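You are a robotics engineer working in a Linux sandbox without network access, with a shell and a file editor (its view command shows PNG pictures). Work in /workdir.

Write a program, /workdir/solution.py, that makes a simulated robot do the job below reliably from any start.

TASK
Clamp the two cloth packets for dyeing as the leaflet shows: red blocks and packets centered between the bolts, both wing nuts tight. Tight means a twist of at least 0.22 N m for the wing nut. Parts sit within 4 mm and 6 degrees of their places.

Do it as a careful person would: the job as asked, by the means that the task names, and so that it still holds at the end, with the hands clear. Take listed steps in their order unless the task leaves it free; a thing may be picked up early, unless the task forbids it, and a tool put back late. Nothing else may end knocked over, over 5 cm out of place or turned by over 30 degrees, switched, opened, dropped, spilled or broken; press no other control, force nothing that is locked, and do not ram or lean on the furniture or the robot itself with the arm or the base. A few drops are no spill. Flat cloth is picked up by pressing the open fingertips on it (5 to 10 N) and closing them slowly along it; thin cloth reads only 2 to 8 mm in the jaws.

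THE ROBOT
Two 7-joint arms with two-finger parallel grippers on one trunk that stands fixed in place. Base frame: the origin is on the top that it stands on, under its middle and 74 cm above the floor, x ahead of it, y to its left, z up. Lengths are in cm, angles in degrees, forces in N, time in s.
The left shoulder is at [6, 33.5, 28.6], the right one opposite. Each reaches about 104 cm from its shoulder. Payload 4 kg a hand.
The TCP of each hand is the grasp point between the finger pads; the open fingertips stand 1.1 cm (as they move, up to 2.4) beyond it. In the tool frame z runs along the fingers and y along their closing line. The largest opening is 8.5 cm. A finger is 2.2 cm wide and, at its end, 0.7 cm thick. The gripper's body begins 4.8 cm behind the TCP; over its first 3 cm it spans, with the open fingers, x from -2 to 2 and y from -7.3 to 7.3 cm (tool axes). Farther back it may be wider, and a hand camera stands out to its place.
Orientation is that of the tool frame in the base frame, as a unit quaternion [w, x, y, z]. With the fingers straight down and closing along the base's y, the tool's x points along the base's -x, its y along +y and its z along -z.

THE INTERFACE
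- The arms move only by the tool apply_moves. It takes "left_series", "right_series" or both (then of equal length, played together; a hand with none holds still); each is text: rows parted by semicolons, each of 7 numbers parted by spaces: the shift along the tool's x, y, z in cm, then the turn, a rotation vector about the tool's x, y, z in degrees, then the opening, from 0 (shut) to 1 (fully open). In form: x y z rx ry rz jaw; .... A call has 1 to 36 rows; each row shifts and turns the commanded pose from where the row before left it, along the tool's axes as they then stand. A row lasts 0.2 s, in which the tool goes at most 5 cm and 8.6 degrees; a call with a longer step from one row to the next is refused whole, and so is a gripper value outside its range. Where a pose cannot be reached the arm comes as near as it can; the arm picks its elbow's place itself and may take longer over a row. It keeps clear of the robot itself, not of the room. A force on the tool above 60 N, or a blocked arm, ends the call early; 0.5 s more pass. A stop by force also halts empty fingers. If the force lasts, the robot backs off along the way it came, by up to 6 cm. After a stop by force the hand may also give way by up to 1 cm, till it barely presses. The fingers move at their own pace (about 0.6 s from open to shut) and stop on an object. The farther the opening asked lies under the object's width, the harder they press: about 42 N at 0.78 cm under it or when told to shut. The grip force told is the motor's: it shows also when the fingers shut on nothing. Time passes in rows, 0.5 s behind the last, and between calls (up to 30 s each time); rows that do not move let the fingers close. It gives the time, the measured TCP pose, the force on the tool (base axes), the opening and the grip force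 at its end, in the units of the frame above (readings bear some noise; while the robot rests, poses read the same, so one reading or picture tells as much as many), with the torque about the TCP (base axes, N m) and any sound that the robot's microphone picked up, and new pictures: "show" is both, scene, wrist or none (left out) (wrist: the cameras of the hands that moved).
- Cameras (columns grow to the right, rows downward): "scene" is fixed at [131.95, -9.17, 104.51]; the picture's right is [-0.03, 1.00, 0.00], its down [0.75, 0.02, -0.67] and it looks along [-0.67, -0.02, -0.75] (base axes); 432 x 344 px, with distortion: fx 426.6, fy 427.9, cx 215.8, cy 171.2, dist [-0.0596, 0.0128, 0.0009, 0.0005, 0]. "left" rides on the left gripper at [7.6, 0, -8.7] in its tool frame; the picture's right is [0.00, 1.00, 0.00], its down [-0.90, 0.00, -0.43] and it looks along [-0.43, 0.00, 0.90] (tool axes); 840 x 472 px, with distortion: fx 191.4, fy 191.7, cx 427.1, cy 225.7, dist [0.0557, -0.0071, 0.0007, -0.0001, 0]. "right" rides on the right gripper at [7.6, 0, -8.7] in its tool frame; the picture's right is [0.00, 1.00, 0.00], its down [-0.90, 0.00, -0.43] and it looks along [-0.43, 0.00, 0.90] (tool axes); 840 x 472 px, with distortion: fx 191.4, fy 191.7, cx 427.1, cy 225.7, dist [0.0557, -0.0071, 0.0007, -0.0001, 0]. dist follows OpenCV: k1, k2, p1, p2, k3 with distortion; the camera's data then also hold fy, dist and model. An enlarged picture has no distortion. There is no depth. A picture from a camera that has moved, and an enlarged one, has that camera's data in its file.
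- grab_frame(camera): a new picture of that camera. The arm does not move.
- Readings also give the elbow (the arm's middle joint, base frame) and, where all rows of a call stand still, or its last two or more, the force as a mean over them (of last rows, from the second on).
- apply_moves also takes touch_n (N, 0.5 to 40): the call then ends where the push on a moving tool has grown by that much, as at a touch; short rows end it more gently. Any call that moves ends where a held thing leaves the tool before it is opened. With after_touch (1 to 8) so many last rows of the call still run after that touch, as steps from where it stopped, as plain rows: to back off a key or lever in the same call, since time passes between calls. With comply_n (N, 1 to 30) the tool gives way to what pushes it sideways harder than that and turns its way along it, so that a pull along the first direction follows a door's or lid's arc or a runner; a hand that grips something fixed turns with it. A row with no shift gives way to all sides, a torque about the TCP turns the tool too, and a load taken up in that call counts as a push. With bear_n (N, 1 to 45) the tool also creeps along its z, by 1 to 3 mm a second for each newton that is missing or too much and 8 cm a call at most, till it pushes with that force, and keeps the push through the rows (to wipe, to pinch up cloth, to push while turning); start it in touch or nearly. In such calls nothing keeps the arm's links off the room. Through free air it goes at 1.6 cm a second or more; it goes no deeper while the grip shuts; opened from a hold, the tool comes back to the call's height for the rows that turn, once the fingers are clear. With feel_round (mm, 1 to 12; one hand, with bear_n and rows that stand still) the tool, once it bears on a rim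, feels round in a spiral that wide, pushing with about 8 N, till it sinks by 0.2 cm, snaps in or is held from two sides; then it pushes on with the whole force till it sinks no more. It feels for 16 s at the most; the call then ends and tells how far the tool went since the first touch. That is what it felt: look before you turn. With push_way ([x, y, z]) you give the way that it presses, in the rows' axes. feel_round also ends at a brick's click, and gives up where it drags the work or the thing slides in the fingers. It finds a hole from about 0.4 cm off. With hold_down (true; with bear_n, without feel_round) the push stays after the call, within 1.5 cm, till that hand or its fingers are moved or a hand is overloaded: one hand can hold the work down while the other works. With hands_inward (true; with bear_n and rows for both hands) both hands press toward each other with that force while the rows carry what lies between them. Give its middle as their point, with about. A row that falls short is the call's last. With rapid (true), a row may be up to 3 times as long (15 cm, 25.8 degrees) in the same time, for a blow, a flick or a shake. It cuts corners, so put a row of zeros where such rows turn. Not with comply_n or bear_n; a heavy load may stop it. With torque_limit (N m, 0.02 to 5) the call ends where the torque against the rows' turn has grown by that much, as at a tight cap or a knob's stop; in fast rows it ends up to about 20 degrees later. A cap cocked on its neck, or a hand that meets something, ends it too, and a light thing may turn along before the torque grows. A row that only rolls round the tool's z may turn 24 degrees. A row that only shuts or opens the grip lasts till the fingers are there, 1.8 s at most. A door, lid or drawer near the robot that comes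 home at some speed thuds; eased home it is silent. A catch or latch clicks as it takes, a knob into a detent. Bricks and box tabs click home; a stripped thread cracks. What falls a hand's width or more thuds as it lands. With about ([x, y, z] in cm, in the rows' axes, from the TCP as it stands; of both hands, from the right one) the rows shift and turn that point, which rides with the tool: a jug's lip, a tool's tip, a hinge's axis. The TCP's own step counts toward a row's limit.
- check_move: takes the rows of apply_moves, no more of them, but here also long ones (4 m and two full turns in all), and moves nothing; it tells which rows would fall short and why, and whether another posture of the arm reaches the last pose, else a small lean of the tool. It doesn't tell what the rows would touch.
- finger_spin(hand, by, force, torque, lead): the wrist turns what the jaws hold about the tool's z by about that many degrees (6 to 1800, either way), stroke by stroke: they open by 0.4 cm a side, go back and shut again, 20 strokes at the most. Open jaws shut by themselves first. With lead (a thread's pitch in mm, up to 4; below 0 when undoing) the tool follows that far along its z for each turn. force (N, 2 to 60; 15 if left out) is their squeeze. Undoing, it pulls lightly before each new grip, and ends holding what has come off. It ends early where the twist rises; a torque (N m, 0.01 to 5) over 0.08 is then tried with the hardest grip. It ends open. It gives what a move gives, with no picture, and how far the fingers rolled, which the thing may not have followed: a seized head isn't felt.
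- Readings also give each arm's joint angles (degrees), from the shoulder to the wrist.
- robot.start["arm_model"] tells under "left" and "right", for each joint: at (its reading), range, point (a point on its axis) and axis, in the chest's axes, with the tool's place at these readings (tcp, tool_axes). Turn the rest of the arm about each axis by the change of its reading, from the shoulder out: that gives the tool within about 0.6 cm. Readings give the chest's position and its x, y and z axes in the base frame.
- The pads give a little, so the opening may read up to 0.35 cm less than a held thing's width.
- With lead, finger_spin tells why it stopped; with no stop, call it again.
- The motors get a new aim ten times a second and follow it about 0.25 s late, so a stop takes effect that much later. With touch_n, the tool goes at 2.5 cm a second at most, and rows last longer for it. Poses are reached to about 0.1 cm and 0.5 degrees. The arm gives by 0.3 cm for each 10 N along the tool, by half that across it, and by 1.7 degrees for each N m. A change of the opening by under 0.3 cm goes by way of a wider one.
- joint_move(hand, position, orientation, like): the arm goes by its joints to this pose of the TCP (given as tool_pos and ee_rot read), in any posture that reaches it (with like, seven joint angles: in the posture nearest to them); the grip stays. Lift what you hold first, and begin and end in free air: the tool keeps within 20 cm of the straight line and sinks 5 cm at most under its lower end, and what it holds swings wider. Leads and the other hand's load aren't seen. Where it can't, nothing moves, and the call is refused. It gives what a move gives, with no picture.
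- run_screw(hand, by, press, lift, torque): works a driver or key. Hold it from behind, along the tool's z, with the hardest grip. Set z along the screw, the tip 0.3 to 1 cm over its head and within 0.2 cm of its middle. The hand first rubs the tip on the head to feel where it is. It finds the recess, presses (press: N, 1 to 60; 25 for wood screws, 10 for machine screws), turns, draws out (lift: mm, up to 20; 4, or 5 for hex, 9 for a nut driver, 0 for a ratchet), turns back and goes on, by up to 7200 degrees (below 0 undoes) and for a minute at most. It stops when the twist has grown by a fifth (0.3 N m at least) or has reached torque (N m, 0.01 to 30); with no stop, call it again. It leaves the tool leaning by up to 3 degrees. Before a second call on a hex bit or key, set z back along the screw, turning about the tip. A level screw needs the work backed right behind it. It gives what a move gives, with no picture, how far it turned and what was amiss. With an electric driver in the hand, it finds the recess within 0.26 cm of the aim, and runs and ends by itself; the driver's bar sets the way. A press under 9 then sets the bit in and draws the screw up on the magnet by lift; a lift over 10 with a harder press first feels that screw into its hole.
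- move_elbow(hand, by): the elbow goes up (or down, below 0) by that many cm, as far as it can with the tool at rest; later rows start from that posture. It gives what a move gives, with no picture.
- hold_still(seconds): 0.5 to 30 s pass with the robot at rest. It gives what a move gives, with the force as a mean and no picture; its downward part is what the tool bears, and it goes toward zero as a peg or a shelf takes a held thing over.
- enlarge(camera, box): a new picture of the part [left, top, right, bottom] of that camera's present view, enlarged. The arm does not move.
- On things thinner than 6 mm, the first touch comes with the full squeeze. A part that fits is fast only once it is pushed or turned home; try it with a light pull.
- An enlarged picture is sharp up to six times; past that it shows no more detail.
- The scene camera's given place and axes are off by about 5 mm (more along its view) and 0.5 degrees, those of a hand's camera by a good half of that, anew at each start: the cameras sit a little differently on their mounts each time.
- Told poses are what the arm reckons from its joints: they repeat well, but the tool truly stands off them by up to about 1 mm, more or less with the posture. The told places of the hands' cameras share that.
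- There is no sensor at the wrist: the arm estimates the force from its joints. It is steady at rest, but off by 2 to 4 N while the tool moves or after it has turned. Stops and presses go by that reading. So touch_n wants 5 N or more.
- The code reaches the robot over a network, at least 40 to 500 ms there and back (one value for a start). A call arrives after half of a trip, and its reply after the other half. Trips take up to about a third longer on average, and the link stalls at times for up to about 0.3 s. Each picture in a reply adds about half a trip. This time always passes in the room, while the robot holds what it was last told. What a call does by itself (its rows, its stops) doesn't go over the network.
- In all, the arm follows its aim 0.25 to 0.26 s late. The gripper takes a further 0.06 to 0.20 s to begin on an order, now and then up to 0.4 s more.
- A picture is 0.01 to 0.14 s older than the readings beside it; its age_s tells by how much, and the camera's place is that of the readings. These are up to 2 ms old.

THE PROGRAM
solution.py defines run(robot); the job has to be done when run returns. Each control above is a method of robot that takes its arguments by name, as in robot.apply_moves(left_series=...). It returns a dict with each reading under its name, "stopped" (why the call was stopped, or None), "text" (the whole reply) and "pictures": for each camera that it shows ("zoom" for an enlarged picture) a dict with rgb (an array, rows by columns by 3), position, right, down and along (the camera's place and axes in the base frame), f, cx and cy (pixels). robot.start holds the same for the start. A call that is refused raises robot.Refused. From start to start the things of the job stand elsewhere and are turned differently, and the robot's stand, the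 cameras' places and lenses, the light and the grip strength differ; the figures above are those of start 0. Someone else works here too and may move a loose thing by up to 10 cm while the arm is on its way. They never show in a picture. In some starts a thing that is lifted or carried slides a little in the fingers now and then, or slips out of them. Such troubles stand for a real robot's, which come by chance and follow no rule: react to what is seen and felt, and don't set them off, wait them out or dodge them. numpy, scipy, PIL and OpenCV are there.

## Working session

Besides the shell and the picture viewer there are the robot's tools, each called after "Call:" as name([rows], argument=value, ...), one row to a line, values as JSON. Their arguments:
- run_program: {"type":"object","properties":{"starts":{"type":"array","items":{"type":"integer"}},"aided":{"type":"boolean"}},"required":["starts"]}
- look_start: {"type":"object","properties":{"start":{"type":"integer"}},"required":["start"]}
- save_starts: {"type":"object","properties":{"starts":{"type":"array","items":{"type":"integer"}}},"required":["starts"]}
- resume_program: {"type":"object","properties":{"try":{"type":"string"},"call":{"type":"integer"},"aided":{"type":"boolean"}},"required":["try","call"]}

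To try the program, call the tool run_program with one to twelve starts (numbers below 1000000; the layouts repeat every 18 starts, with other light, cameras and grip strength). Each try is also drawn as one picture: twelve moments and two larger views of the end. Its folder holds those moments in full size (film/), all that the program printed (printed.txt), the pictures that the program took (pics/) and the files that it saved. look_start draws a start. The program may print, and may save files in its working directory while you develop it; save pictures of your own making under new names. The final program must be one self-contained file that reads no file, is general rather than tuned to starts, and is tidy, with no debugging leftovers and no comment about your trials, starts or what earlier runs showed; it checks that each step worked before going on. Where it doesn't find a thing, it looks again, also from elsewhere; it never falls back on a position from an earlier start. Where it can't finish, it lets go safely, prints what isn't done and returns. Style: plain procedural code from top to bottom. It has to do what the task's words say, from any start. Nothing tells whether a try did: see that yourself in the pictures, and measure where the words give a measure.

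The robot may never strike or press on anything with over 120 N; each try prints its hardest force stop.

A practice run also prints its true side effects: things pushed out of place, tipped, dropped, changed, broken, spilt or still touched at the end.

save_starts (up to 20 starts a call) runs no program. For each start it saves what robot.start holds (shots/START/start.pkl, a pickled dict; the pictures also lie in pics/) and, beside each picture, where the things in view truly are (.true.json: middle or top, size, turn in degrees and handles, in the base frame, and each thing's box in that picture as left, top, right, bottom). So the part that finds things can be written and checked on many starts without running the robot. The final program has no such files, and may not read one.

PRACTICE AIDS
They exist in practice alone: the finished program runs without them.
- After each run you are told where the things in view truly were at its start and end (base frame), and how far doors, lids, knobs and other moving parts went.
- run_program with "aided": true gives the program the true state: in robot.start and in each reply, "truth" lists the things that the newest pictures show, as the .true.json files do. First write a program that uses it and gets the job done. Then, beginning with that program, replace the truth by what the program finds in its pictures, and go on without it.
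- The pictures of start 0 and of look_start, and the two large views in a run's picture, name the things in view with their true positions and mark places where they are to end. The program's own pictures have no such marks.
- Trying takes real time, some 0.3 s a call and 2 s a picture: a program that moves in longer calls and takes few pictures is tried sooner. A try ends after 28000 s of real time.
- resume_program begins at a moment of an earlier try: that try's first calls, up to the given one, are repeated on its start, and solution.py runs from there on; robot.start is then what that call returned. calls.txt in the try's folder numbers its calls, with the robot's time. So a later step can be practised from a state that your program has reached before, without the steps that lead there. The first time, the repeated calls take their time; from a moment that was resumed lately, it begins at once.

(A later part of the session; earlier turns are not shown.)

```bash
cd /workdir && cat src/b_vision.py
```

```text
# ---------------------------------------------------------------- pictures

def as_view(picture, camera):
    """A picture with the corrected pose of its camera and a mask for each tone."""
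    view = dict(picture, told=np.eye(4))
    view['told'][:3] = np.column_stack([picture[key] for key in ('right', 'down', 'along', 'position')])
    if camera in HANDS:
        view['told'][:3, 3] = transform(tool(camera), [CAMERA_X, 0, CAMERA_Z])
    view['pose'] = view['told'] @ state['mount'].get(camera, np.eye(4))
    view['rgb'] = np.asarray(picture['rgb'], np.float32)
    logs = np.log(cv2.GaussianBlur(view['rgb'], (0, 0), 0.8) + 4)
    tone = np.dstack([logs[..., 0] - logs[..., 1], logs[..., 1] - logs[..., 2], logs.mean(axis=2)])
    blue = (tone[..., 0] < -0.05) & (tone[..., 1] < -0.08) & (tone[..., 2] > 3.5)
    if blue.mean() > 0.05 or (camera not in state['mat_tone'] and blue.any()):
        state['mat_tone'][camera] = np.median(tone[blue], axis=0)
    tone -= state['mat_tone'].get(camera, (-0.15, -0.2, 4.8))
    nearest = np.argmin([np.hypot(tone[..., 0] - a, tone[..., 1] - b) for a, b in TONES.values()], axis=0)
    for index, name in enumerate(TONES):
        darkest = {'white': -0.2, 'wood': -0.7, 'red': -1.4}.get(name, -1.0)
        view[name] = np.float32((nearest == index) & (tone[..., 2] > darkest))
    return view


def project(view, points):
    """The pixels that show these points; far outside the picture for what lies out of sight."""
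    local = transform(np.linalg.inv(view['pose']), points)
    x, y = np.moveaxis(local[..., :2] / np.maximum(local[..., 2:], 1e-3), -1, 0)
    k1, k2, p1, p2, k3 = view.get('dist', np.zeros(5))
    r2 = np.minimum(x * x + y * y, 7.0)
    gain = 1 + r2 * (k1 + r2 * (k2 + r2 * k3))
    x, y = x * gain + 2 * p1 * x * y + p2 * (r2 + 2 * x * x), y * gain + 2 * p2 * x * y + p1 * (r2 + 2 * y * y)
    pixels = np.stack([view['cx'] + view['f'] * x, view['cy'] + view.get('fy', view['f']) * y], axis=-1)
    return np.clip(pixels, -1e4, 1e4)


def sample(image, pixels):
    return cv2.remap(image, np.float32(pixels), None, cv2.INTER_LINEAR)


def shows(view, layer, points):
    """What a layer of the view (a tone's mask, or 'rgb') holds at this grid of points."""
    return sample(view[layer], project(view, points))


def grid(pose, half, cell):
    """The points of a square in the pose's x-y plane; rows run along y, columns along x."""
    ticks = np.arange(-round(half / cell), round(half / cell) + 1) * cell
    x, y = np.meshgrid(ticks, ticks)
    return transform(pose, np.dstack([x, y, np.zeros_like(x)]))


def box(pose, half_x, half_y, low=0.0, high=0.0):
    return transform(pose, list(itertools.product((-half_x, half_x), (-half_y, half_y), (low, high))))


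def look(camera):
    return as_view(call('grab_frame', camera=camera)['pictures'][camera], camera)


def look_at(hand, points):
    """An enlarged picture of these points from the hand's camera."""
    lens = dict(state['lens'][hand], pose=tool(hand) @ state['lens'][hand]['in_tool'] @ state['mount'][hand])
    size = np.array(lens['rgb'].shape[1::-1], float)
    pixels = np.clip(project(lens, points), 0, size)
    half = size / 2 * np.clip((np.ptp(pixels, axis=0) / size).max(), 1 / 6, 1)
    middle = np.clip((pixels.min(axis=0) + pixels.max(axis=0)) / 2, half, size - half)
    frame = [int(value) for value in np.r_[middle - half, middle + half]]
    return as_view(call('enlarge', camera=hand, box=frame)['pictures']['zoom'], hand)


# ---------------------------------------------------------------- fitting shapes to pictures

def circle(radius, z=0.0, x=0.0):
    angles = np.linspace(0, 2 * np.pi, 48, endpoint=False)
    return np.column_stack([x + radius * np.cos(angles), radius * np.sin(angles), np.full(48, z)])


def bodies(kind):
    """The convex pieces of a part, each as its corners."""
    _, length, width, height = KIT[kind]
    if kind not in ROUND:
        return [box(np.eye(4), length / 2, width / 2, 0, height)]
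    pieces = [np.vstack([circle(width / 2), circle(width / 2, height - (0.07 if kind == 'nut' else 0))])]
    if kind == 'nut':
        pieces += [np.array([(side * x, y, z) for x, z in WING for y in (-0.19, 0.19)]) for side in (-1, 1)]
    return pieces


def holes(kind):
    """The upper rims of a part's holes."""
    places = (-BOLT_X, BOLT_X) if kind == 'bar' else (0,)
    return [circle(HOLE_RADIUS[kind], KIT[kind][3], x) for x in places] if kind in HOLE_RADIUS else []


def outline(view, pose, pieces, rims):
    """Points on the pieces' joint silhouette and on the rims, and their normals in the picture."""
    hulls = []
    for corners in pieces + rims:
        pixels = np.float32(project(view, transform(pose, corners)))
        order = cv2.convexHull(pixels, returnPoints=False)[:, 0]
        hulls.append((corners[order], pixels[order]))
    points, normals = [], []
    for index, (corners, pixels) in enumerate(hulls):
        sides = np.roll(pixels, -1, axis=0) - pixels
        lengths = np.linalg.norm(sides, axis=1) + 1e-6
        count = 80 if index == 0 else 36
        along = np.interp((np.arange(count) + 0.5) / count * lengths.sum(), np.r_[0, np.cumsum(lengths)],
                          np.arange(len(lengths) + 1))
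        for side, share in zip(along.astype(int), along % 1):
            pixel = tuple(float(value) for value in pixels[side] + share * sides[side])
            others = [hull for other, (_, hull) in enumerate(hulls[:len(pieces)]) if other != index < len(pieces)]
            if all(cv2.pointPolygonTest(hull, pixel, False) < 0 for hull in others):
                points.append(corners[side] + share * (corners[(side + 1) % len(corners)] - corners[side]))
                normals.append(np.array([sides[side, 1], -sides[side, 0]]) / lengths[side])
    return np.array(points), np.array(normals)


def fit(view, tone, pieces, rims, start, give, bands):
    """Fits a shape to the edges of a tone's mask, or to any edges if the tone is 'rgb'.

    give tells how freely each of the pose's six numbers may change; each of the bands is how far
    one round searches. Returns the pose and the share of the outline that lies on an edge.
    """
    change, give = np.zeros(6), np.array(give, float)
    for band in bands:
        pose = start @ shift(*change * give)
        points, normals = outline(view, pose, pieces, rims)
        scale = view['f'] / np.maximum(transform(between(view['pose'], pose), points)[:, 2], 1.0)
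        pixels = project(view, transform(pose, points))
        offsets = np.linspace(-band, band, 41) * scale[:, None]
        lines = pixels[:, None] + normals[:, None] * offsets[..., None]
        slope = gaussian_filter1d(sample(view[tone], lines), 2, axis=1, order=1)
        slope = np.linalg.norm(slope, axis=2) / 40 if tone == 'rgb' else -slope
        best = (slope * np.exp(-0.5 * np.linspace(-1, 1, 41) ** 2)).argmax(axis=1)
        rows = np.arange(len(points))
        inside = sample(np.ones_like(view['mat']), lines).min(axis=1) > 0.99
        seen = inside & (slope[rows, best] > 0.02) & (best > 1) & (best < 39)
        found = lines[rows, best]

        def misses(values):
            moved = project(view, transform(start @ shift(*values * give), points))
            return (((moved - found) * normals).sum(axis=1) / scale)[seen]

        change = least_squares(lambda values: np.r_[misses(values) / (band / 5), 0.5 * values], change,
                               loss='cauchy').x
    return start @ shift(*change * give), (np.abs(misses(change)) < band / 3).sum() / len(points)


def find_circle(view, near, radius, reach, bore=None):
    """The circle of this radius in the plane of the pose near, within reach of it, or None.

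    With a bore, a second circle of that radius is sought along with it, about the same middle.
    """
    cell, radii = radius / 16, [radius] + [bore] * bool(bore)
    image = cv2.GaussianBlur(shows(view, 'rgb', grid(near, reach + 1.3 * radius, cell)), (0, 0), 1.0)
    gx, gy = cv2.Sobel(image, -1, 1, 0) / 8, cv2.Sobel(image, -1, 0, 1) / 8
    xx, xy, yy = (gx * gx).sum(axis=2), (gx * gy).sum(axis=2), (gy * gy).sum(axis=2)
    x, y = np.meshgrid(np.arange(-20.0, 21), np.arange(-20.0, 21))
    r2 = x * x + y * y + 1e-6
    rings = [np.exp(-0.5 * (np.sqrt(r2) - each / cell) ** 2) for each in radii]
    ring = np.mean([each / each.sum() for each in rings], axis=0) / r2
    votes = (cv2.filter2D((xx - yy) / (xx + yy + 12), -1, ring * (x * x - y * y))
             + cv2.filter2D(2 * xy / (xx + yy + 12), -1, ring * 2 * x * y))[20:-20, 20:-20]
    row, column = np.array(np.unravel_index(votes.argmax(), votes.shape)) - len(votes) // 2
    start = near @ shift(column * cell, row * cell)
    pose, share = fit(view, 'rgb', [], [circle(each) for each in radii], start, (radius, radius, 1, 0, 0, 0),
                      (0.25 * radius, 0.15 * radius))
    if votes.max() < 0.35 or share < 0.45:
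        return None
    eye, middle = transform(np.linalg.inv(near), [view['pose'][:3, 3], pose[:3, 3]])
    return near @ shift(*eye + (middle - eye) * eye[2] / (eye[2] - middle[2]))


def footprint(kind, angle, cell):
    """On a grid round the part's middle, how far each cell lies outside the part."""
    _, length, width, _ = KIT[kind]
    x, y, _ = np.moveaxis(grid(shift(rz=-angle), length / 2 + 4.5, cell), -1, 0)
    return np.hypot(x, y) - width / 2 if kind in ROUND else np.maximum(abs(x) - length / 2, abs(y) - width / 2)


def mean_under(image, mask):
    return cv2.filter2D(image, -1, np.float32(mask / mask.sum()), borderType=cv2.BORDER_CONSTANT)


def off_clamp(view):
    """A mask of the pixels in which the clamp, as far as it is built, does not show."""
    mask = np.ones_like(view['mat'])
    stack = box(state['base'], 10.4 if state['top'] > 10 else 5.4, 2.8, 0, state['top'] - MAT_TOP)
    for corners in box(state['base'], 11.2, 4.7, 0, 2.3), stack:
        cv2.fillConvexPoly(mask, cv2.convexHull(np.int32(project(view, corners))), 0)
    return mask


def spot(view, kind, near, half, loose=False):
    """Rough poses of a part that lies at the height of near and within half of it, the best first.

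    A loose part is sought off the clamp, on the mat or close by it.
    """
    tone, length, width, height = KIT[kind]
    cell, gap, weight, least = (0.1, 0.5, 2.0, 0.3) if length < 3 else (0.25, 0.4, 1.0, 0.4 if kind == 'base' else 0.55)
    points = grid(upright(near[:3, 3] + [0, 0, height / 2]), half + length / 2 + 2, cell)
    pixels = project(view, points)
    own, mat = sample(view[tone] * off_clamp(view) if loose else view[tone], pixels), sample(view['mat'], pixels)
    if loose:
        own *= off_mat(points) < (-0.3 if tone == 'white' else 9)
    angles = [0] if kind in ROUND else np.arange(0, 180, 5)
    scores = []
    for angle in angles:
        outside = footprint(kind, angle, cell)
        body = (outside < 0) & (outside > (-0.7 if kind == 'washer' else -width))
        rim = (outside > gap) & (outside < gap + 1.2)
        score = mean_under(own, body) - weight * mean_under(own, rim)
        if kind in ('base', 'bar') or (loose and tone == 'white'):
            score *= np.minimum(1, 3 * mean_under(mat, rim))
        scores.append(score)
    best, turn = np.max(scores, axis=0), np.argmax(scores, axis=0)
    best[np.abs(points - near[:3, 3])[..., :2].max(axis=2) > half] = 0
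    poses = []
    while len(poses) < 8 and best.max() > least:
        index = np.unravel_index(best.argmax(), best.shape)
        poses.append(upright([*points[index][:2], near[2, 3]], angles[turn[index]]))
        best[np.linalg.norm(points - points[index], axis=2) < max(2.2, 0.7 * length)] = 0
    return poses


def long_axis(points):
    """The direction in which these points spread the most."""
    (xx, xy), (_, yy) = np.cov(points[:, :2].T)
    return np.degrees(np.arctan2(2 * xy, xx - yy)) / 2


def wing_angle(view, nut):
    """The direction of a nut's wings in a picture from above, or None unless both show as thin blades."""
    level = upright(transform(nut, [0, 0, 1.8]))
    points = grid(level, 2.4, 0.04)
    offsets = (points - level[:3, 3])[..., :2]
    radius = np.linalg.norm(offsets, axis=2)
    wings = offsets[(shows(view, 'yellow', points) > 0.5) & (radius > 1.15) & (radius < 2.1)]
    if not 0.16 < len(wings) * 0.04 ** 2 < 1.25 or np.linalg.norm(wings.mean(axis=0)) > 0.9:
        return None
    return long_axis(wings)


def measure_fallen(view, rough):
    """The place to grip a nut that lies on its side across its wings, with x away from its hub, or None."""
    points = grid(rough @ shift(z=0.6), 4.0, 0.05)
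    count, labels, sizes, _ = cv2.connectedComponentsWithStats(np.uint8(shows(view, 'yellow', points) > 0.5))
    patches = [points[labels == index] for index in range(1, count) if 4 < sizes[index, -1] * 0.05 ** 2 < 7]
    for patch in patches:
        middle = at_height(upright(patch.mean(axis=0), long_axis(patch) + 90), rough[2, 3])
        x, y, _ = transform(np.linalg.inv(middle), patch).T
        if 3.4 < np.ptp(y) < 4.6 and abs(x[abs(y) < 0.5].mean()) > 0.25:
            return middle @ shift(0, (y.min() + y.max()) / 2, rz=180 * (x[abs(y) < 0.5].mean() > 0)) @ shift(0.15)
    return None


def measure(view, kind, rough, reach=0.9):
    """The exact pose of a part that lies flat near the rough pose, or None."""
    tone, _, width, height = KIT[kind]
    if kind == 'fallen nut':
        return measure_fallen(view, rough)
    if kind in ('washer', 'nut'):
        top = find_circle(view, rough @ shift(z=height), width / 2 if kind == 'washer' else HOLE_RADIUS[kind], reach)
        if top is None:
            return None
        pose = top @ shift(z=-height)
        angle = wing_angle(view, pose) if kind == 'nut' else 0
        return None if angle is None else upright(pose[:3, 3], angle)
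    pose, share = fit(view, tone, bodies(kind), [], rough, (1, 1, 0, 0, 0, 10 * (kind not in ROUND)), (1.2, 0.6, 0.4))
    return pose if share > 0.4 else None


def measure_held(view, kind, pose):
    """The exact pose of a part that the fingers took at this pose, or None if it is far from it."""
    tone, _, width, height = KIT[kind]
    if kind == 'washer':
        middle = pose @ shift(z=height)
        seen = find_circle(view, middle, width / 2, 1.0, HOLE_RADIUS[kind])
        if seen is None:
            return None
        # Its size tells the distance poorly. Where it shows is taken for a slide along the fingers.
        eye, point = between(middle, view['pose'])[:3, 3], between(middle, seen)[:3, 3]
        ray = point - eye
        return pose @ shift(*eye - ray * (eye[:2] @ ray[:2]) / (ray[:2] @ ray[:2]))
    if kind == 'nut':
        fits = [fit(view, tone, bodies(kind), [], pose @ shift(z=z), (0.02, 0.1, 0.3, 0, 0, 1), (0.3, 0.2, 0.12))
                for z in (0, -0.4, 0.4)]
        rough, _ = max(fits, key=lambda found: found[1])
        seen, share = fit(view, 'rgb', bodies(kind), holes(kind), rough, (0.1, 0.1, 0.3, 0, 0, 3), (0.15, 0.1, 0.07))
        return seen if share > 0.45 and apart(seen, pose) < 0.3 and abs(seen[2, 3] - pose[2, 3]) < 0.5 else None
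    if kind == 'bar':
        hole = find_circle(view, pose @ shift(BOLT_X, 0, height), HOLE_RADIUS[kind], 2.0)
        if hole is None:
            return None
        seen, share = fit(view, 'rgb', bodies(kind), holes(kind), hole @ shift(-BOLT_X, 0, -height),
                          (0.3, 0.1, 0.3, 0, 5, 1), (0.5, 0.3, 0.15))
    else:
        seen, share = fit(view, tone, bodies(kind), [], pose, (1, 0.1, 0.1, 0, 3, 1), (1.2, 0.6, 0.4))
    return seen if share > 0.4 and abs(between(pose, seen)[1, 3]) < 0.3 else None
```

```bash
cd /workdir && sed -n 1,430p src/c_task.py
```

```text
# ---------------------------------------------------------------- finding the clamp and the parts

def best_hand(part, goal):
    """The hand that reaches the part and its goal best; the working one if both do."""
    def cost(hand):
        there = spare_reach(hand, at_height(part, 7.5) @ FINGERS_DOWN)
        back = spare_reach(hand, at_height(goal, CRUISE) @ FINGERS_DOWN)
        cramped = max(0, across(hand, part[:3, 3]) - 55) / 2
        return max(0, 1 - there) + 8 * (back < 1) + cramped + 0.5 * (hand not in state['working'])
    return min(HANDS, key=cost)


def over(hand, pose, angle, back, z=CRUISE):
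    """The tool pose with this heading that stands back from the pose, but not behind the mat."""
    frame = upright([*pose[:2, 3], z], angle) @ shift(-back)
    if state['mat'] is not None:
        behind = max(0.0, between(state['mat'], frame)[1, 3] - MAT_HALF[1])
        frame = shift(*-behind * state['mat'][:3, 1]) @ frame
    return within_reach(hand, frame @ FINGERS_DOWN)


def crosswise(hand):
    """The heading across the clamp's base that points away from the hand's shoulder."""
    away = outward(hand, state['base'])
    return away + wrap(heading(state['base']) + 90 - away, 180)


def overviews(middle):
    """Pictures of the table from high over several places."""
    for along, turn in (0, 0), (20, 0), (-20, 0), (10, 70), (-10, -70):
        place = middle @ shift(along)
        hand = best_hand(place, place)
        away = outward(hand, place)
        travel(hand, over(hand, place, away + wrap(heading(middle) + 90 - away, 180) + turn, 0, HIGH - 4))
        yield look(hand)


def surveys(middle):
    """Pictures of the table, one after another: from where the cameras are, then from elsewhere."""
    for camera in sorted(state['working']) + ['scene']:
        yield look(camera)
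    yield from overviews(middle)


def bolt_end(view, side, reach):
    """The pose of a bolt's end, or of the bore of the nut on it, or None."""
    if side in state['nuts']:
        return find_circle(view, on_base(side * BOLT_X, state['nuts'][side] + KIT['nut'][3]), HOLE_RADIUS['nut'], reach)
    if side not in state['washers']:
        return find_circle(view, on_base(side * BOLT_X, BOLT_TOP), BOLT_END_RADIUS, reach)
    # The steel end barely shows against the steel washer, so the washer leads the way.
    washer = find_circle(view, on_base(side * BOLT_X, BAR_TOP + 0.1), KIT['washer'][2] / 2, reach)
    if washer is None:
        return None
    end = find_circle(view, at_height(washer, BOLT_TOP), BOLT_END_RADIUS, 0.1)
    return end if end is not None and apart(end, washer) < 0.13 else at_height(washer, BOLT_TOP)


def fix_bolt(view, side):
    """Shifts the base's pose to where one bolt shows. Returns whether it does."""
    end = bolt_end(view, side, 0.8)
    if end is not None:
        state['base'] = shift(*(end - on_base(side * BOLT_X, 0))[:2, 3]) @ state['base']
    return end is not None


def fix_base(view, reach=0.8):
    """Takes the base's pose from its two bolts. Returns whether both show where they should."""
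    ends = [bolt_end(view, side, reach) for side in (1, -1)]
    if ends[0] is None or ends[1] is None or abs(apart(*ends) - 2 * BOLT_X) > 0.4 * reach:
        return False
    state['base'] = upright([*(ends[0][:2, 3] + ends[1][:2, 3]) / 2, MAT_TOP], bearing(ends[1], ends[0]))
    return True


def adopt_base(view, near, half):
    """Takes the base's pose from its outline, if the picture shows it. Each bolt keeps its side."""
    for rough in spot(view, 'base', near, half)[:1]:
        pose = measure(view, 'base', rough)
        pose = rough if pose is None else pose
        state['base'] = upright(pose[:3, 3], heading(near) + wrap(heading(pose) - heading(near), 180))
        return True
    return False


def view_base(hand, turn=0, margin=1.0):
    """A picture of the clamp from above."""
    travel(hand, over(hand, state['base'], crosswise(hand) + turn, 5))
    ends = box(on_base(0, BOLT_TOP), BOLT_X + margin + 1, margin + 1)
    return look_at(hand, np.vstack([box(state['base'], 11 + margin, 4.5 + margin, 0, 2.2), ends]))


def sight_base(hand):
    """Looks down on the clamp and renews its pose; looks round for it if it has been moved."""
    view = view_base(hand)
    if fix_base(view):
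        return view
    last = state['base']
    for survey in surveys(last):
        if adopt_base(survey, last, 20):
            view = view_base(hand, margin=3)
            if adopt_base(view, state['base'], 3) and fix_base(view):
                return view
    state['base'] = last
    raise RuntimeError('the bolts are not to be seen')


def calibrate(hand):
    """Finds how the hand's camera truly sits, from three views of the ring and the bolts' ends."""
    marks = np.array([[0, 0, BASE_TOP], [BOLT_X, 0, BOLT_TOP], [-BOLT_X, 0, BOLT_TOP]]) - [0, 0, MAT_TOP]
    sightings = []
    for turn in 55, 0, -55, -25, 25:
        view = view_base(hand, turn, margin=1.5 if sightings else 3.5)
        if not adopt_base(view, state['base'], 4):
            return False
        ring = find_circle(view, on_base(0, BASE_TOP), RING_RADIUS, 1.2)
        for mark, found in zip(marks, (ring, bolt_end(view, 1, 1.2), bolt_end(view, -1, 1.2))):
            if found is not None:
                sightings.append((view, mark, project(view, found[:3, 3])))
        if len(sightings) < 9:
            continue
        give, start = np.array([0.4, 0.4, 0.4, 0.4, 0.4, 0.4, 2, 2, 5]), state['base']

        def misses(values):
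            mount, (x, y, angle) = shift(*(values * give)[:6]), (values * give)[6:]
            errors = []
            for seen, mark, pixel in sightings:
                point = transform(start @ shift(x, y, rz=angle), mark)
                scale = np.linalg.norm(point - seen['told'][:3, 3]) / seen['f']
                errors += list((project(dict(seen, pose=seen['told'] @ mount), point) - pixel) * scale)
            return np.array(errors)

        rough = least_squares(lambda values: np.r_[misses(values) / 0.02, values], np.zeros(9), loss='soft_l1').x
        best = least_squares(lambda values: np.r_[misses(values) / 0.02, values], rough, loss='cauchy').x
        if (np.abs(misses(best)) < 0.05).sum() >= 17:
            state['mount'][hand] = shift(*(best * give)[:6])
            x, y, angle = (best * give)[6:]
            state['base'] = start @ shift(x, y, rz=angle)
            return True
    return False


def find_base():
    """Finds the clamp's base and calibrates the cameras of both hands on it."""
    middle = upright([52, 0, MAT_TOP], 90)
    waiting = list(HANDS)
    for view in surveys(middle):
        if adopt_base(view, middle, 40):
            while waiting and calibrate(waiting[0]):
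                waiting.pop(0)
            if not waiting:
                return
    raise RuntimeError('the base of the clamp is not to be found')


def find_mat():
    """Finds the mat's middle and axes, with y toward the robot, where the leaflet stands."""
    points = grid(upright(state['base'][:3, 3]), 60, 0.4)
    for view in overviews(state['base']):
        mask = cv2.morphologyEx(np.uint8(shows(view, 'mat', points) > 0.5), cv2.MORPH_OPEN, np.ones((4, 4)))
        count, labels, sizes, _ = cv2.connectedComponentsWithStats(mask)
        patches = [index for index in range(1, count) if sizes[index, -1] > sizes[1:, -1].max() / 4]
        if patches:
            middle, sides, angle = cv2.minAreaRect(np.float32(points[np.isin(labels, patches)][:, :2]))
            if np.abs(np.sort(sides)[::-1] - 2 * MAT_HALF).max() < 5:
                mat = upright([*middle, MAT_TOP], angle + 90 * (sides[0] < sides[1]))
                state['mat'] = mat @ shift(rz=180 * (mat[:2, 1] @ middle > 0))
                return
    raise RuntimeError('the mat is not to be found')


def on_stick(view, washer):
    """Whether wood shows through the washer's hole."""
    return shows(view, 'wood', transform(washer, [circle(radius) for radius in (0.15, 0.3, 0.45, 0.6)])).mean() > 0.2


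def examine(hand, kind, guess):
    """Looks straight down on a loose part. Returns its kind as it lies, its pose and the picture, or None."""
    _, length, width, _ = KIT[kind]
    for _ in range(2):
        away = outward(hand, guess)
        angle = away if kind in ROUND else away + wrap(heading(guess) + 90 * (kind == 'bar') - away, 180)
        travel(hand, over(hand, guess, angle, CAMERA_X))
        view = look_at(hand, box(guess, length / 2 + 5, width / 2 + 5))
        roughs = sorted(spot(view, kind, guess, 4, loose=True), key=lambda pose: apart(pose, guess))
        for rough, shape in itertools.product(roughs, ('fallen nut', kind) if kind == 'nut' else [kind]):
            rough = at_height(rough, MAT_TOP if off_mat(rough[:3, 3]) < 1 else 0)
            if kind == 'washer' and on_stick(view, rough):
                rough = at_height(rough, STICK_TOP)
            part = measure(view, shape, rough)
            if part is not None:
                break
        else:
            return None
        if apart(part, guess) < 2.5:
            break
        guess = part
    return shape, part, view


def guesses(kind):
    """Rough poses of a loose part from one picture after another. Those beside the mat come last."""
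    beside = []
    for view in surveys(state['mat']):
        roughs = spot(view, kind, state['mat'], 52, loose=True)
        yield from [rough for rough in roughs if off_mat(rough[:3, 3]) < 0][:2]
        fresh = [rough for rough in roughs if all(apart(rough, other) > 4 for other in beside)]
        beside += [rough for rough in fresh if off_mat(rough[:3, 3]) >= 0]
    yield from beside


def find_loose(kind, goal, guess):
    """Finds a part on the table. Returns the hand for it and what examine tells of it."""
    for rough in itertools.chain([] if guess is None else [guess], guesses(kind)):
        hand = best_hand(rough, goal)
        found = examine(hand, kind, rough)
        if found:
            return (hand, *found)
    raise LookupError('no %s is to be found' % kind)


def find_on_clamp(hand, kind, level, side):
    """The pose of the part on the clamp, or None if it is not there."""
    if side:
        for _ in range(2):
            bolt = on_base(side * BOLT_X, BOLT_TOP)
            travel(hand, over(hand, bolt, outward(hand, bolt), CAMERA_X))
            view = look_at(hand, box(bolt, 4.5, 4.5))
            part = measure(view, kind, at_height(bolt, level), 3.5 if kind == 'washer' else 0.9)
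            if part is not None:
                return part if kind == 'nut' else upright(part[:3, 3], bearing(bolt, part))
            sight_base(hand)
            if apart(bolt, on_base(side * BOLT_X, 0)) < 0.5:
                break
        return None
    view = sight_base(hand)
    if kind == 'bar':
        pose, share = fit(view, 'rgb', bodies(kind), holes(kind), on_base(0, level), (0.2, 0.2, 0, 0, 0, 2), (0.4, 0.2))
        return pose if share > 0.4 else None
    for rough in spot(view, kind, on_base(0, level), 5):
        part = measure(view, kind, rough)
        if part is not None:
            return part
    return None


# ---------------------------------------------------------------- picking and placing

def clearance(pose, width):
    """How far the hand at this pose, with what it holds, stays from the clamp and the leaflet."""
    balls = [(0, side * y, z, radius) for side in (-1, 1) for y, z, radius in
             ((width / 2 + 0.6, -0.5, 1.2), (width / 2 + 1.3, -3.2, 1.8), (4.7, -8, 2.1))]
    balls += [(0, 0, -8.5, 3.8), (CAMERA_X, 0, -10, 3.0), (0, 0, -15, 4.6), (0, 0, -22, 4.6), (0, 0, -WRIST_TO_TCP, 6)]
    if state['held']:
        kind, held = state['held']
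        underside = itertools.product(np.linspace(-0.5, 0.5, 15) * KIT[kind][1], (-width / 2, 0, width / 2), [0])
        balls += [(*point, 0) for point in transform(held, list(underside))]
    middles, radii = transform(pose, np.array(balls)[:, :3]), np.array(balls)[:, 3]
    x, y, z = transform(np.linalg.inv(at_height(state['base'], 0)), middles).T
    blocks = [(abs(x) - 11, abs(y) - 4.5, z - BASE_TOP),
              (abs(x) - (10.2 if state['top'] > 10 else 5.2), abs(y) - 2.6, z - state['top']),
              (abs(abs(x) - BOLT_X) - 0.4, abs(y) - 0.4, z - BOLT_TOP)]
    gaps = [np.linalg.norm(np.maximum(block, 0), axis=0) for block in blocks]
    gaps.append(0.9 * (MAT_HALF[1] + 2.5 - transform(np.linalg.inv(state['mat']), middles)[:, 1]) + 0.43 * z)
    return (np.min(gaps, axis=0) - radii).min()


def lies_flat(kind, part):
    return kind == 'washer' and abs(part[2, 3] - STICK_TOP) > 0.1


def plan_grasp(hand, kind, part, view):
    """The best tool pose and opening to take the part: in reach, clear of its neighbours, upright."""
    _, length, width, _ = KIT[kind]
    wide = width + (2.0 if length > 3 else 1.6)
    tips = part[2, 3] + {'bar': 0.05, 'washer': -0.6, 'fallen nut': 0.1}.get(kind, 0.2)
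    turns = {'block': range(0, 360, 15), 'nut': (-FLAT_ANGLE, 180 - FLAT_ANGLE)}.get(kind, (0, 180))
    alongs = (0, -1.5, 1.5, -3, 3) if kind == 'bar' else (0,)
    leans = list(itertools.product((0, -6, 6, -12, 12, -20, 20, -30, 30), (0, -4, 4, -8, 8)))
    if lies_flat(kind, part):
        # Level fingertips ride over a washer that lies flat; the corners of leaning ones catch it.
        wide, tips, turns, alongs, leans = width + 0.6, part[2, 3] + 0.3, range(0, 360, 15), (-0.75,), [(8, 0)]
    elif kind == 'washer':
        part = upright(part[:3, 3], heading(state['mat']) + 90)
    elif kind == 'block' and view is None:
        part = upright(part[:3, 3], heading(state['base']))
    x, y = np.meshgrid(np.linspace(-1.4, 1.4, 9), np.linspace(width / 2 + 0.45, wide / 2 + 1.1, 7))
    fingers = np.vstack([np.dstack([x, side * y, 0 * x]) for side in (-1, 1)])
    if view is not None:
        ground = view['mat'] if part[2, 3] else view['white']
        taken = cv2.morphologyEx(1 - ground, cv2.MORPH_OPEN, np.ones((5, 5)))
    options = []
    for turn, along in itertools.product(turns, alongs):
        frame = part @ shift(rz=turn) @ shift(along)
        cost, best_pitch = abs(along) + abs(swing(hand, frame)) / 90 + 50 * (abs(swing(hand, frame)) > 150), 0
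        if kind == 'fallen nut':
            cost, best_pitch = (cost + 12, 0) if turn else (cost, LEAN_BEFORE)
        if view is not None:
            cost += 40 * sample(taken, project(view, transform(frame, fingers))).mean()
        for pitch, roll in leans:
            drop = 1.1 * np.sin(np.radians(abs(pitch))) + width / 2 * np.sin(np.radians(abs(roll)))
            pivot = at_height(frame, tips + 0.7 * drop + 0.5) @ shift(rx=roll, ry=pitch)
            pose = pivot @ FINGERS_DOWN @ shift(z=0.5 - tip_depth(width))
            short = max(0, -spare_reach(hand, pose), -spare_reach(hand, shift(z=3.5) @ pose))
            tight = max(0, 0.3 - clearance(pose, wide)) if view is not None else max(0, abs(wrap(turn, 180)) - 1)
            awry = abs(pitch - best_pitch) / 4 + abs(roll) / 2 + 3 * (pitch != best_pitch or roll != 0)
            options.append((cost + awry + 30 * short + 20 * tight, pose))
    return min(options, key=lambda option: option[0])[1], wide


def still_there(hand, kind, part):
    """Whether the part still lies under the hand that hovers over it."""
    _, length, width, height = KIT[kind]
    view = look_at(hand, box(part, length / 2 + 2, width / 2 + 2, 0, height))
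    if kind == 'fallen nut':
        hub = transform(part, [circle(radius, 1.0, -0.55) for radius in (0.3, 0.6)])
        return shows(view, 'yellow', hub).mean() > 0.45
    check = measure(view, kind, part)
    return check is not None and apart(check, part) < 0.6


def pick(hand, kind, part, view):
    """Takes the part. Returns its pose in the tool's frame."""
    _, length, width, _ = KIT[kind]
    grasp, wide = plan_grasp(hand, kind, part, view)
    hover = shift(z=3.5) @ grasp
    travel(hand, hover, wide)
    if not still_there(hand, kind, part):
        raise RuntimeError('the %s is no longer where it was' % kind)
    settle(hand, hover, 0.08 if length < 3 else 0.15)
    lower(hand, tool(hand)[2, 3] - grasp[2, 3], 8, stride=0.4)
    if tool(hand)[2, 3] > grasp[2, 3] + 0.45:
        raise RuntimeError('the fingers met something beside the %s' % kind)
    if lies_flat(kind, part):
        lower(hand, 0.9, 5)
    set_opening(hand, width - 0.38 if lies_flat(kind, part) else 0)
    if not width - 0.26 < opening(hand) < width + 0.6:
        raise RuntimeError('the fingers did not close well on the %s' % kind)
    x, _, z = between(tool(hand), part)[:3, 3]
    lean = numbers(FINGERS_DOWN @ between(grasp, upright(part[:3, 3], heading(grasp))))[4]
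    turn = {'nut': FLAT_ANGLE, 'fallen nut': 180 * (grasp[:3, 0] @ part[:3, 0] < 0)}.get(kind, 0)
    held = shift(x, 0, z) @ FINGERS_DOWN @ shift(ry=lean) @ shift(rz=turn)
    if lower(hand, -0.9, 10, stride=0.4):
        raise RuntimeError('the %s does not come free' % kind)
    state['held'] = (kind, held)
    move(hand, within_reach(hand, shift(z=max(1.6, 4 - part[2, 3])) @ state['aim'][hand]), stride=1.5)
    return held


def release(hand, width):
    set_opening(hand, width)
    state['held'] = None


def bare_mat(view, points):
    """Where on this grid of points the mat shows, with its printed lines."""
    return cv2.morphologyEx(shows(view, 'mat', points), cv2.MORPH_CLOSE, np.ones((2, 2), np.uint8))


def push_clear(hand, kind, part):
    """Pushes a part that the fingers cannot get round to a place with more room. Returns that place."""
    _, length, width, _ = KIT[kind]
    ajar = 0.4 * width
    travel(hand, over(hand, part, outward(hand, part), 5, HIGH - 4), ajar)
    view = look(hand)
    x, y, _ = np.moveaxis(grid(np.eye(4), 26, 0.5), -1, 0)
    options = []
    for turn in range(0, 360, 15 if kind in ROUND else 90):
        frame = part @ shift(rz=turn)
        deep, broad = np.maximum((width, length) if turn % 180 else (length, width), 4) / 2
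        taken = (1 - bare_mat(view, grid(frame, 26, 0.5))) * ((abs(x) > deep + 0.8) | (abs(y) > broad + 0.8))
        for far, flip in itertools.product((3, 6, 9, 12, 15), (0, 180)):
            behind, place = np.hypot(x + deep + 1.8, y) < 2, np.hypot(x - far, y) < width / 2 + 2.5
            lane = (x > 0) & (x < deep + far) & (abs(y) < broad)
            poses = [frame @ shift(along - deep - 1.1, 0, 0.35 + tip_depth(ajar), rz=flip) @ FINGERS_DOWN
                     for along in np.linspace(-0.7, far, 5)]
            tight = max(max(0, 0.3 - clearance(pose, ajar), -spare_reach(hand, pose)) for pose in poses)
            cost = 10 * sum(taken[area].mean() for area in (behind, lane, place)) + 3 * tight
            options.append((cost + far / 30 + abs(swing(hand, poses[0])) / 300, poses, frame @ shift(far, rz=-turn)))
    _, poses, goal = min(options, key=lambda option: option[0])
    travel(hand, shift(z=3) @ poses[0])
    if lower(hand, 3, 8, stride=0.4) and tool(hand)[2, 3] > poses[0][2, 3] + 0.45:
        raise RuntimeError('the fingers met something behind the %s' % kind)
    play(hand, [(pose, ajar) for pose in line(hand, state['aim'][hand], poses[-1], 0.5)], touch_n=15)
    back = shift(*0.5 * (poses[0] - poses[1])[:3, 3] / apart(poses[0], poses[1])) @ state['aim'][hand]
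    move(hand, back, at_height(back, 8), stride=2)
    return goal


def free_place(hand):
    """A pose for the held part on a free piece of the mat, within easy reach."""
    kind, held = state['held']
    move(hand, way_up(hand, CRUISE), stride=3)
    start = tool(hand) @ held
    points = grid(upright(state['base'][:3, 3]), 40, 0.5)
    local = transform(np.linalg.inv(state['base']), points)
    far = {name: np.linalg.norm(points[..., :2] - state['shoulder'][name][:2], axis=2) for name in HANDS}
    cost = (0.1 * np.linalg.norm(points - start[:3, 3], axis=2) + 0.5 * np.maximum(0, across(hand, points) - 42)
            + 3 * np.maximum(0, far[hand] - 68) + 0.5 * np.maximum(0, 45 - far[hand])
            + 0.3 * np.maximum(0, np.maximum(*far.values()) - 68)
            + 3 * np.maximum(0, np.minimum(19 - abs(local[..., 0]), 11 - abs(local[..., 1]))))
    options = []
    for view in look(hand), look('scene'):
        free = bare_mat(view, points)
        for turn in (0,) if kind in ROUND else (0, -15, 15, -30, 30, -45, 45):
            room = mean_under(free, footprint(kind, heading(start) + turn, 0.5) < 3)
            total = cost + abs(turn) / 30 + 100 * (1 - room)
            index = np.unravel_index(total.argmin(), total.shape)
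            options.append((total[index], upright(points[index], heading(start) + turn)))
    return min(options, key=lambda option: option[0])[1]


def set_down(hand):
    """Lays the held part on a free piece of the mat and returns that place."""
    kind, held = state['held']
    place = free_place(hand)
    travel(hand, shift(z=3) @ place @ np.linalg.inv(held))
    lower(hand, 3.6, 6, stride=0.2)
    release(hand, KIT[kind][2] + 2)
    move(hand, way_up(hand, CRUISE))
    return place


def stand_up(hand):
    """Sets the held fallen nut down, tipped so far that it drops onto its hub. Returns that place.

    Where the hand's camera would come to lie underneath, the nut is only turned for a better hold.
    """
```

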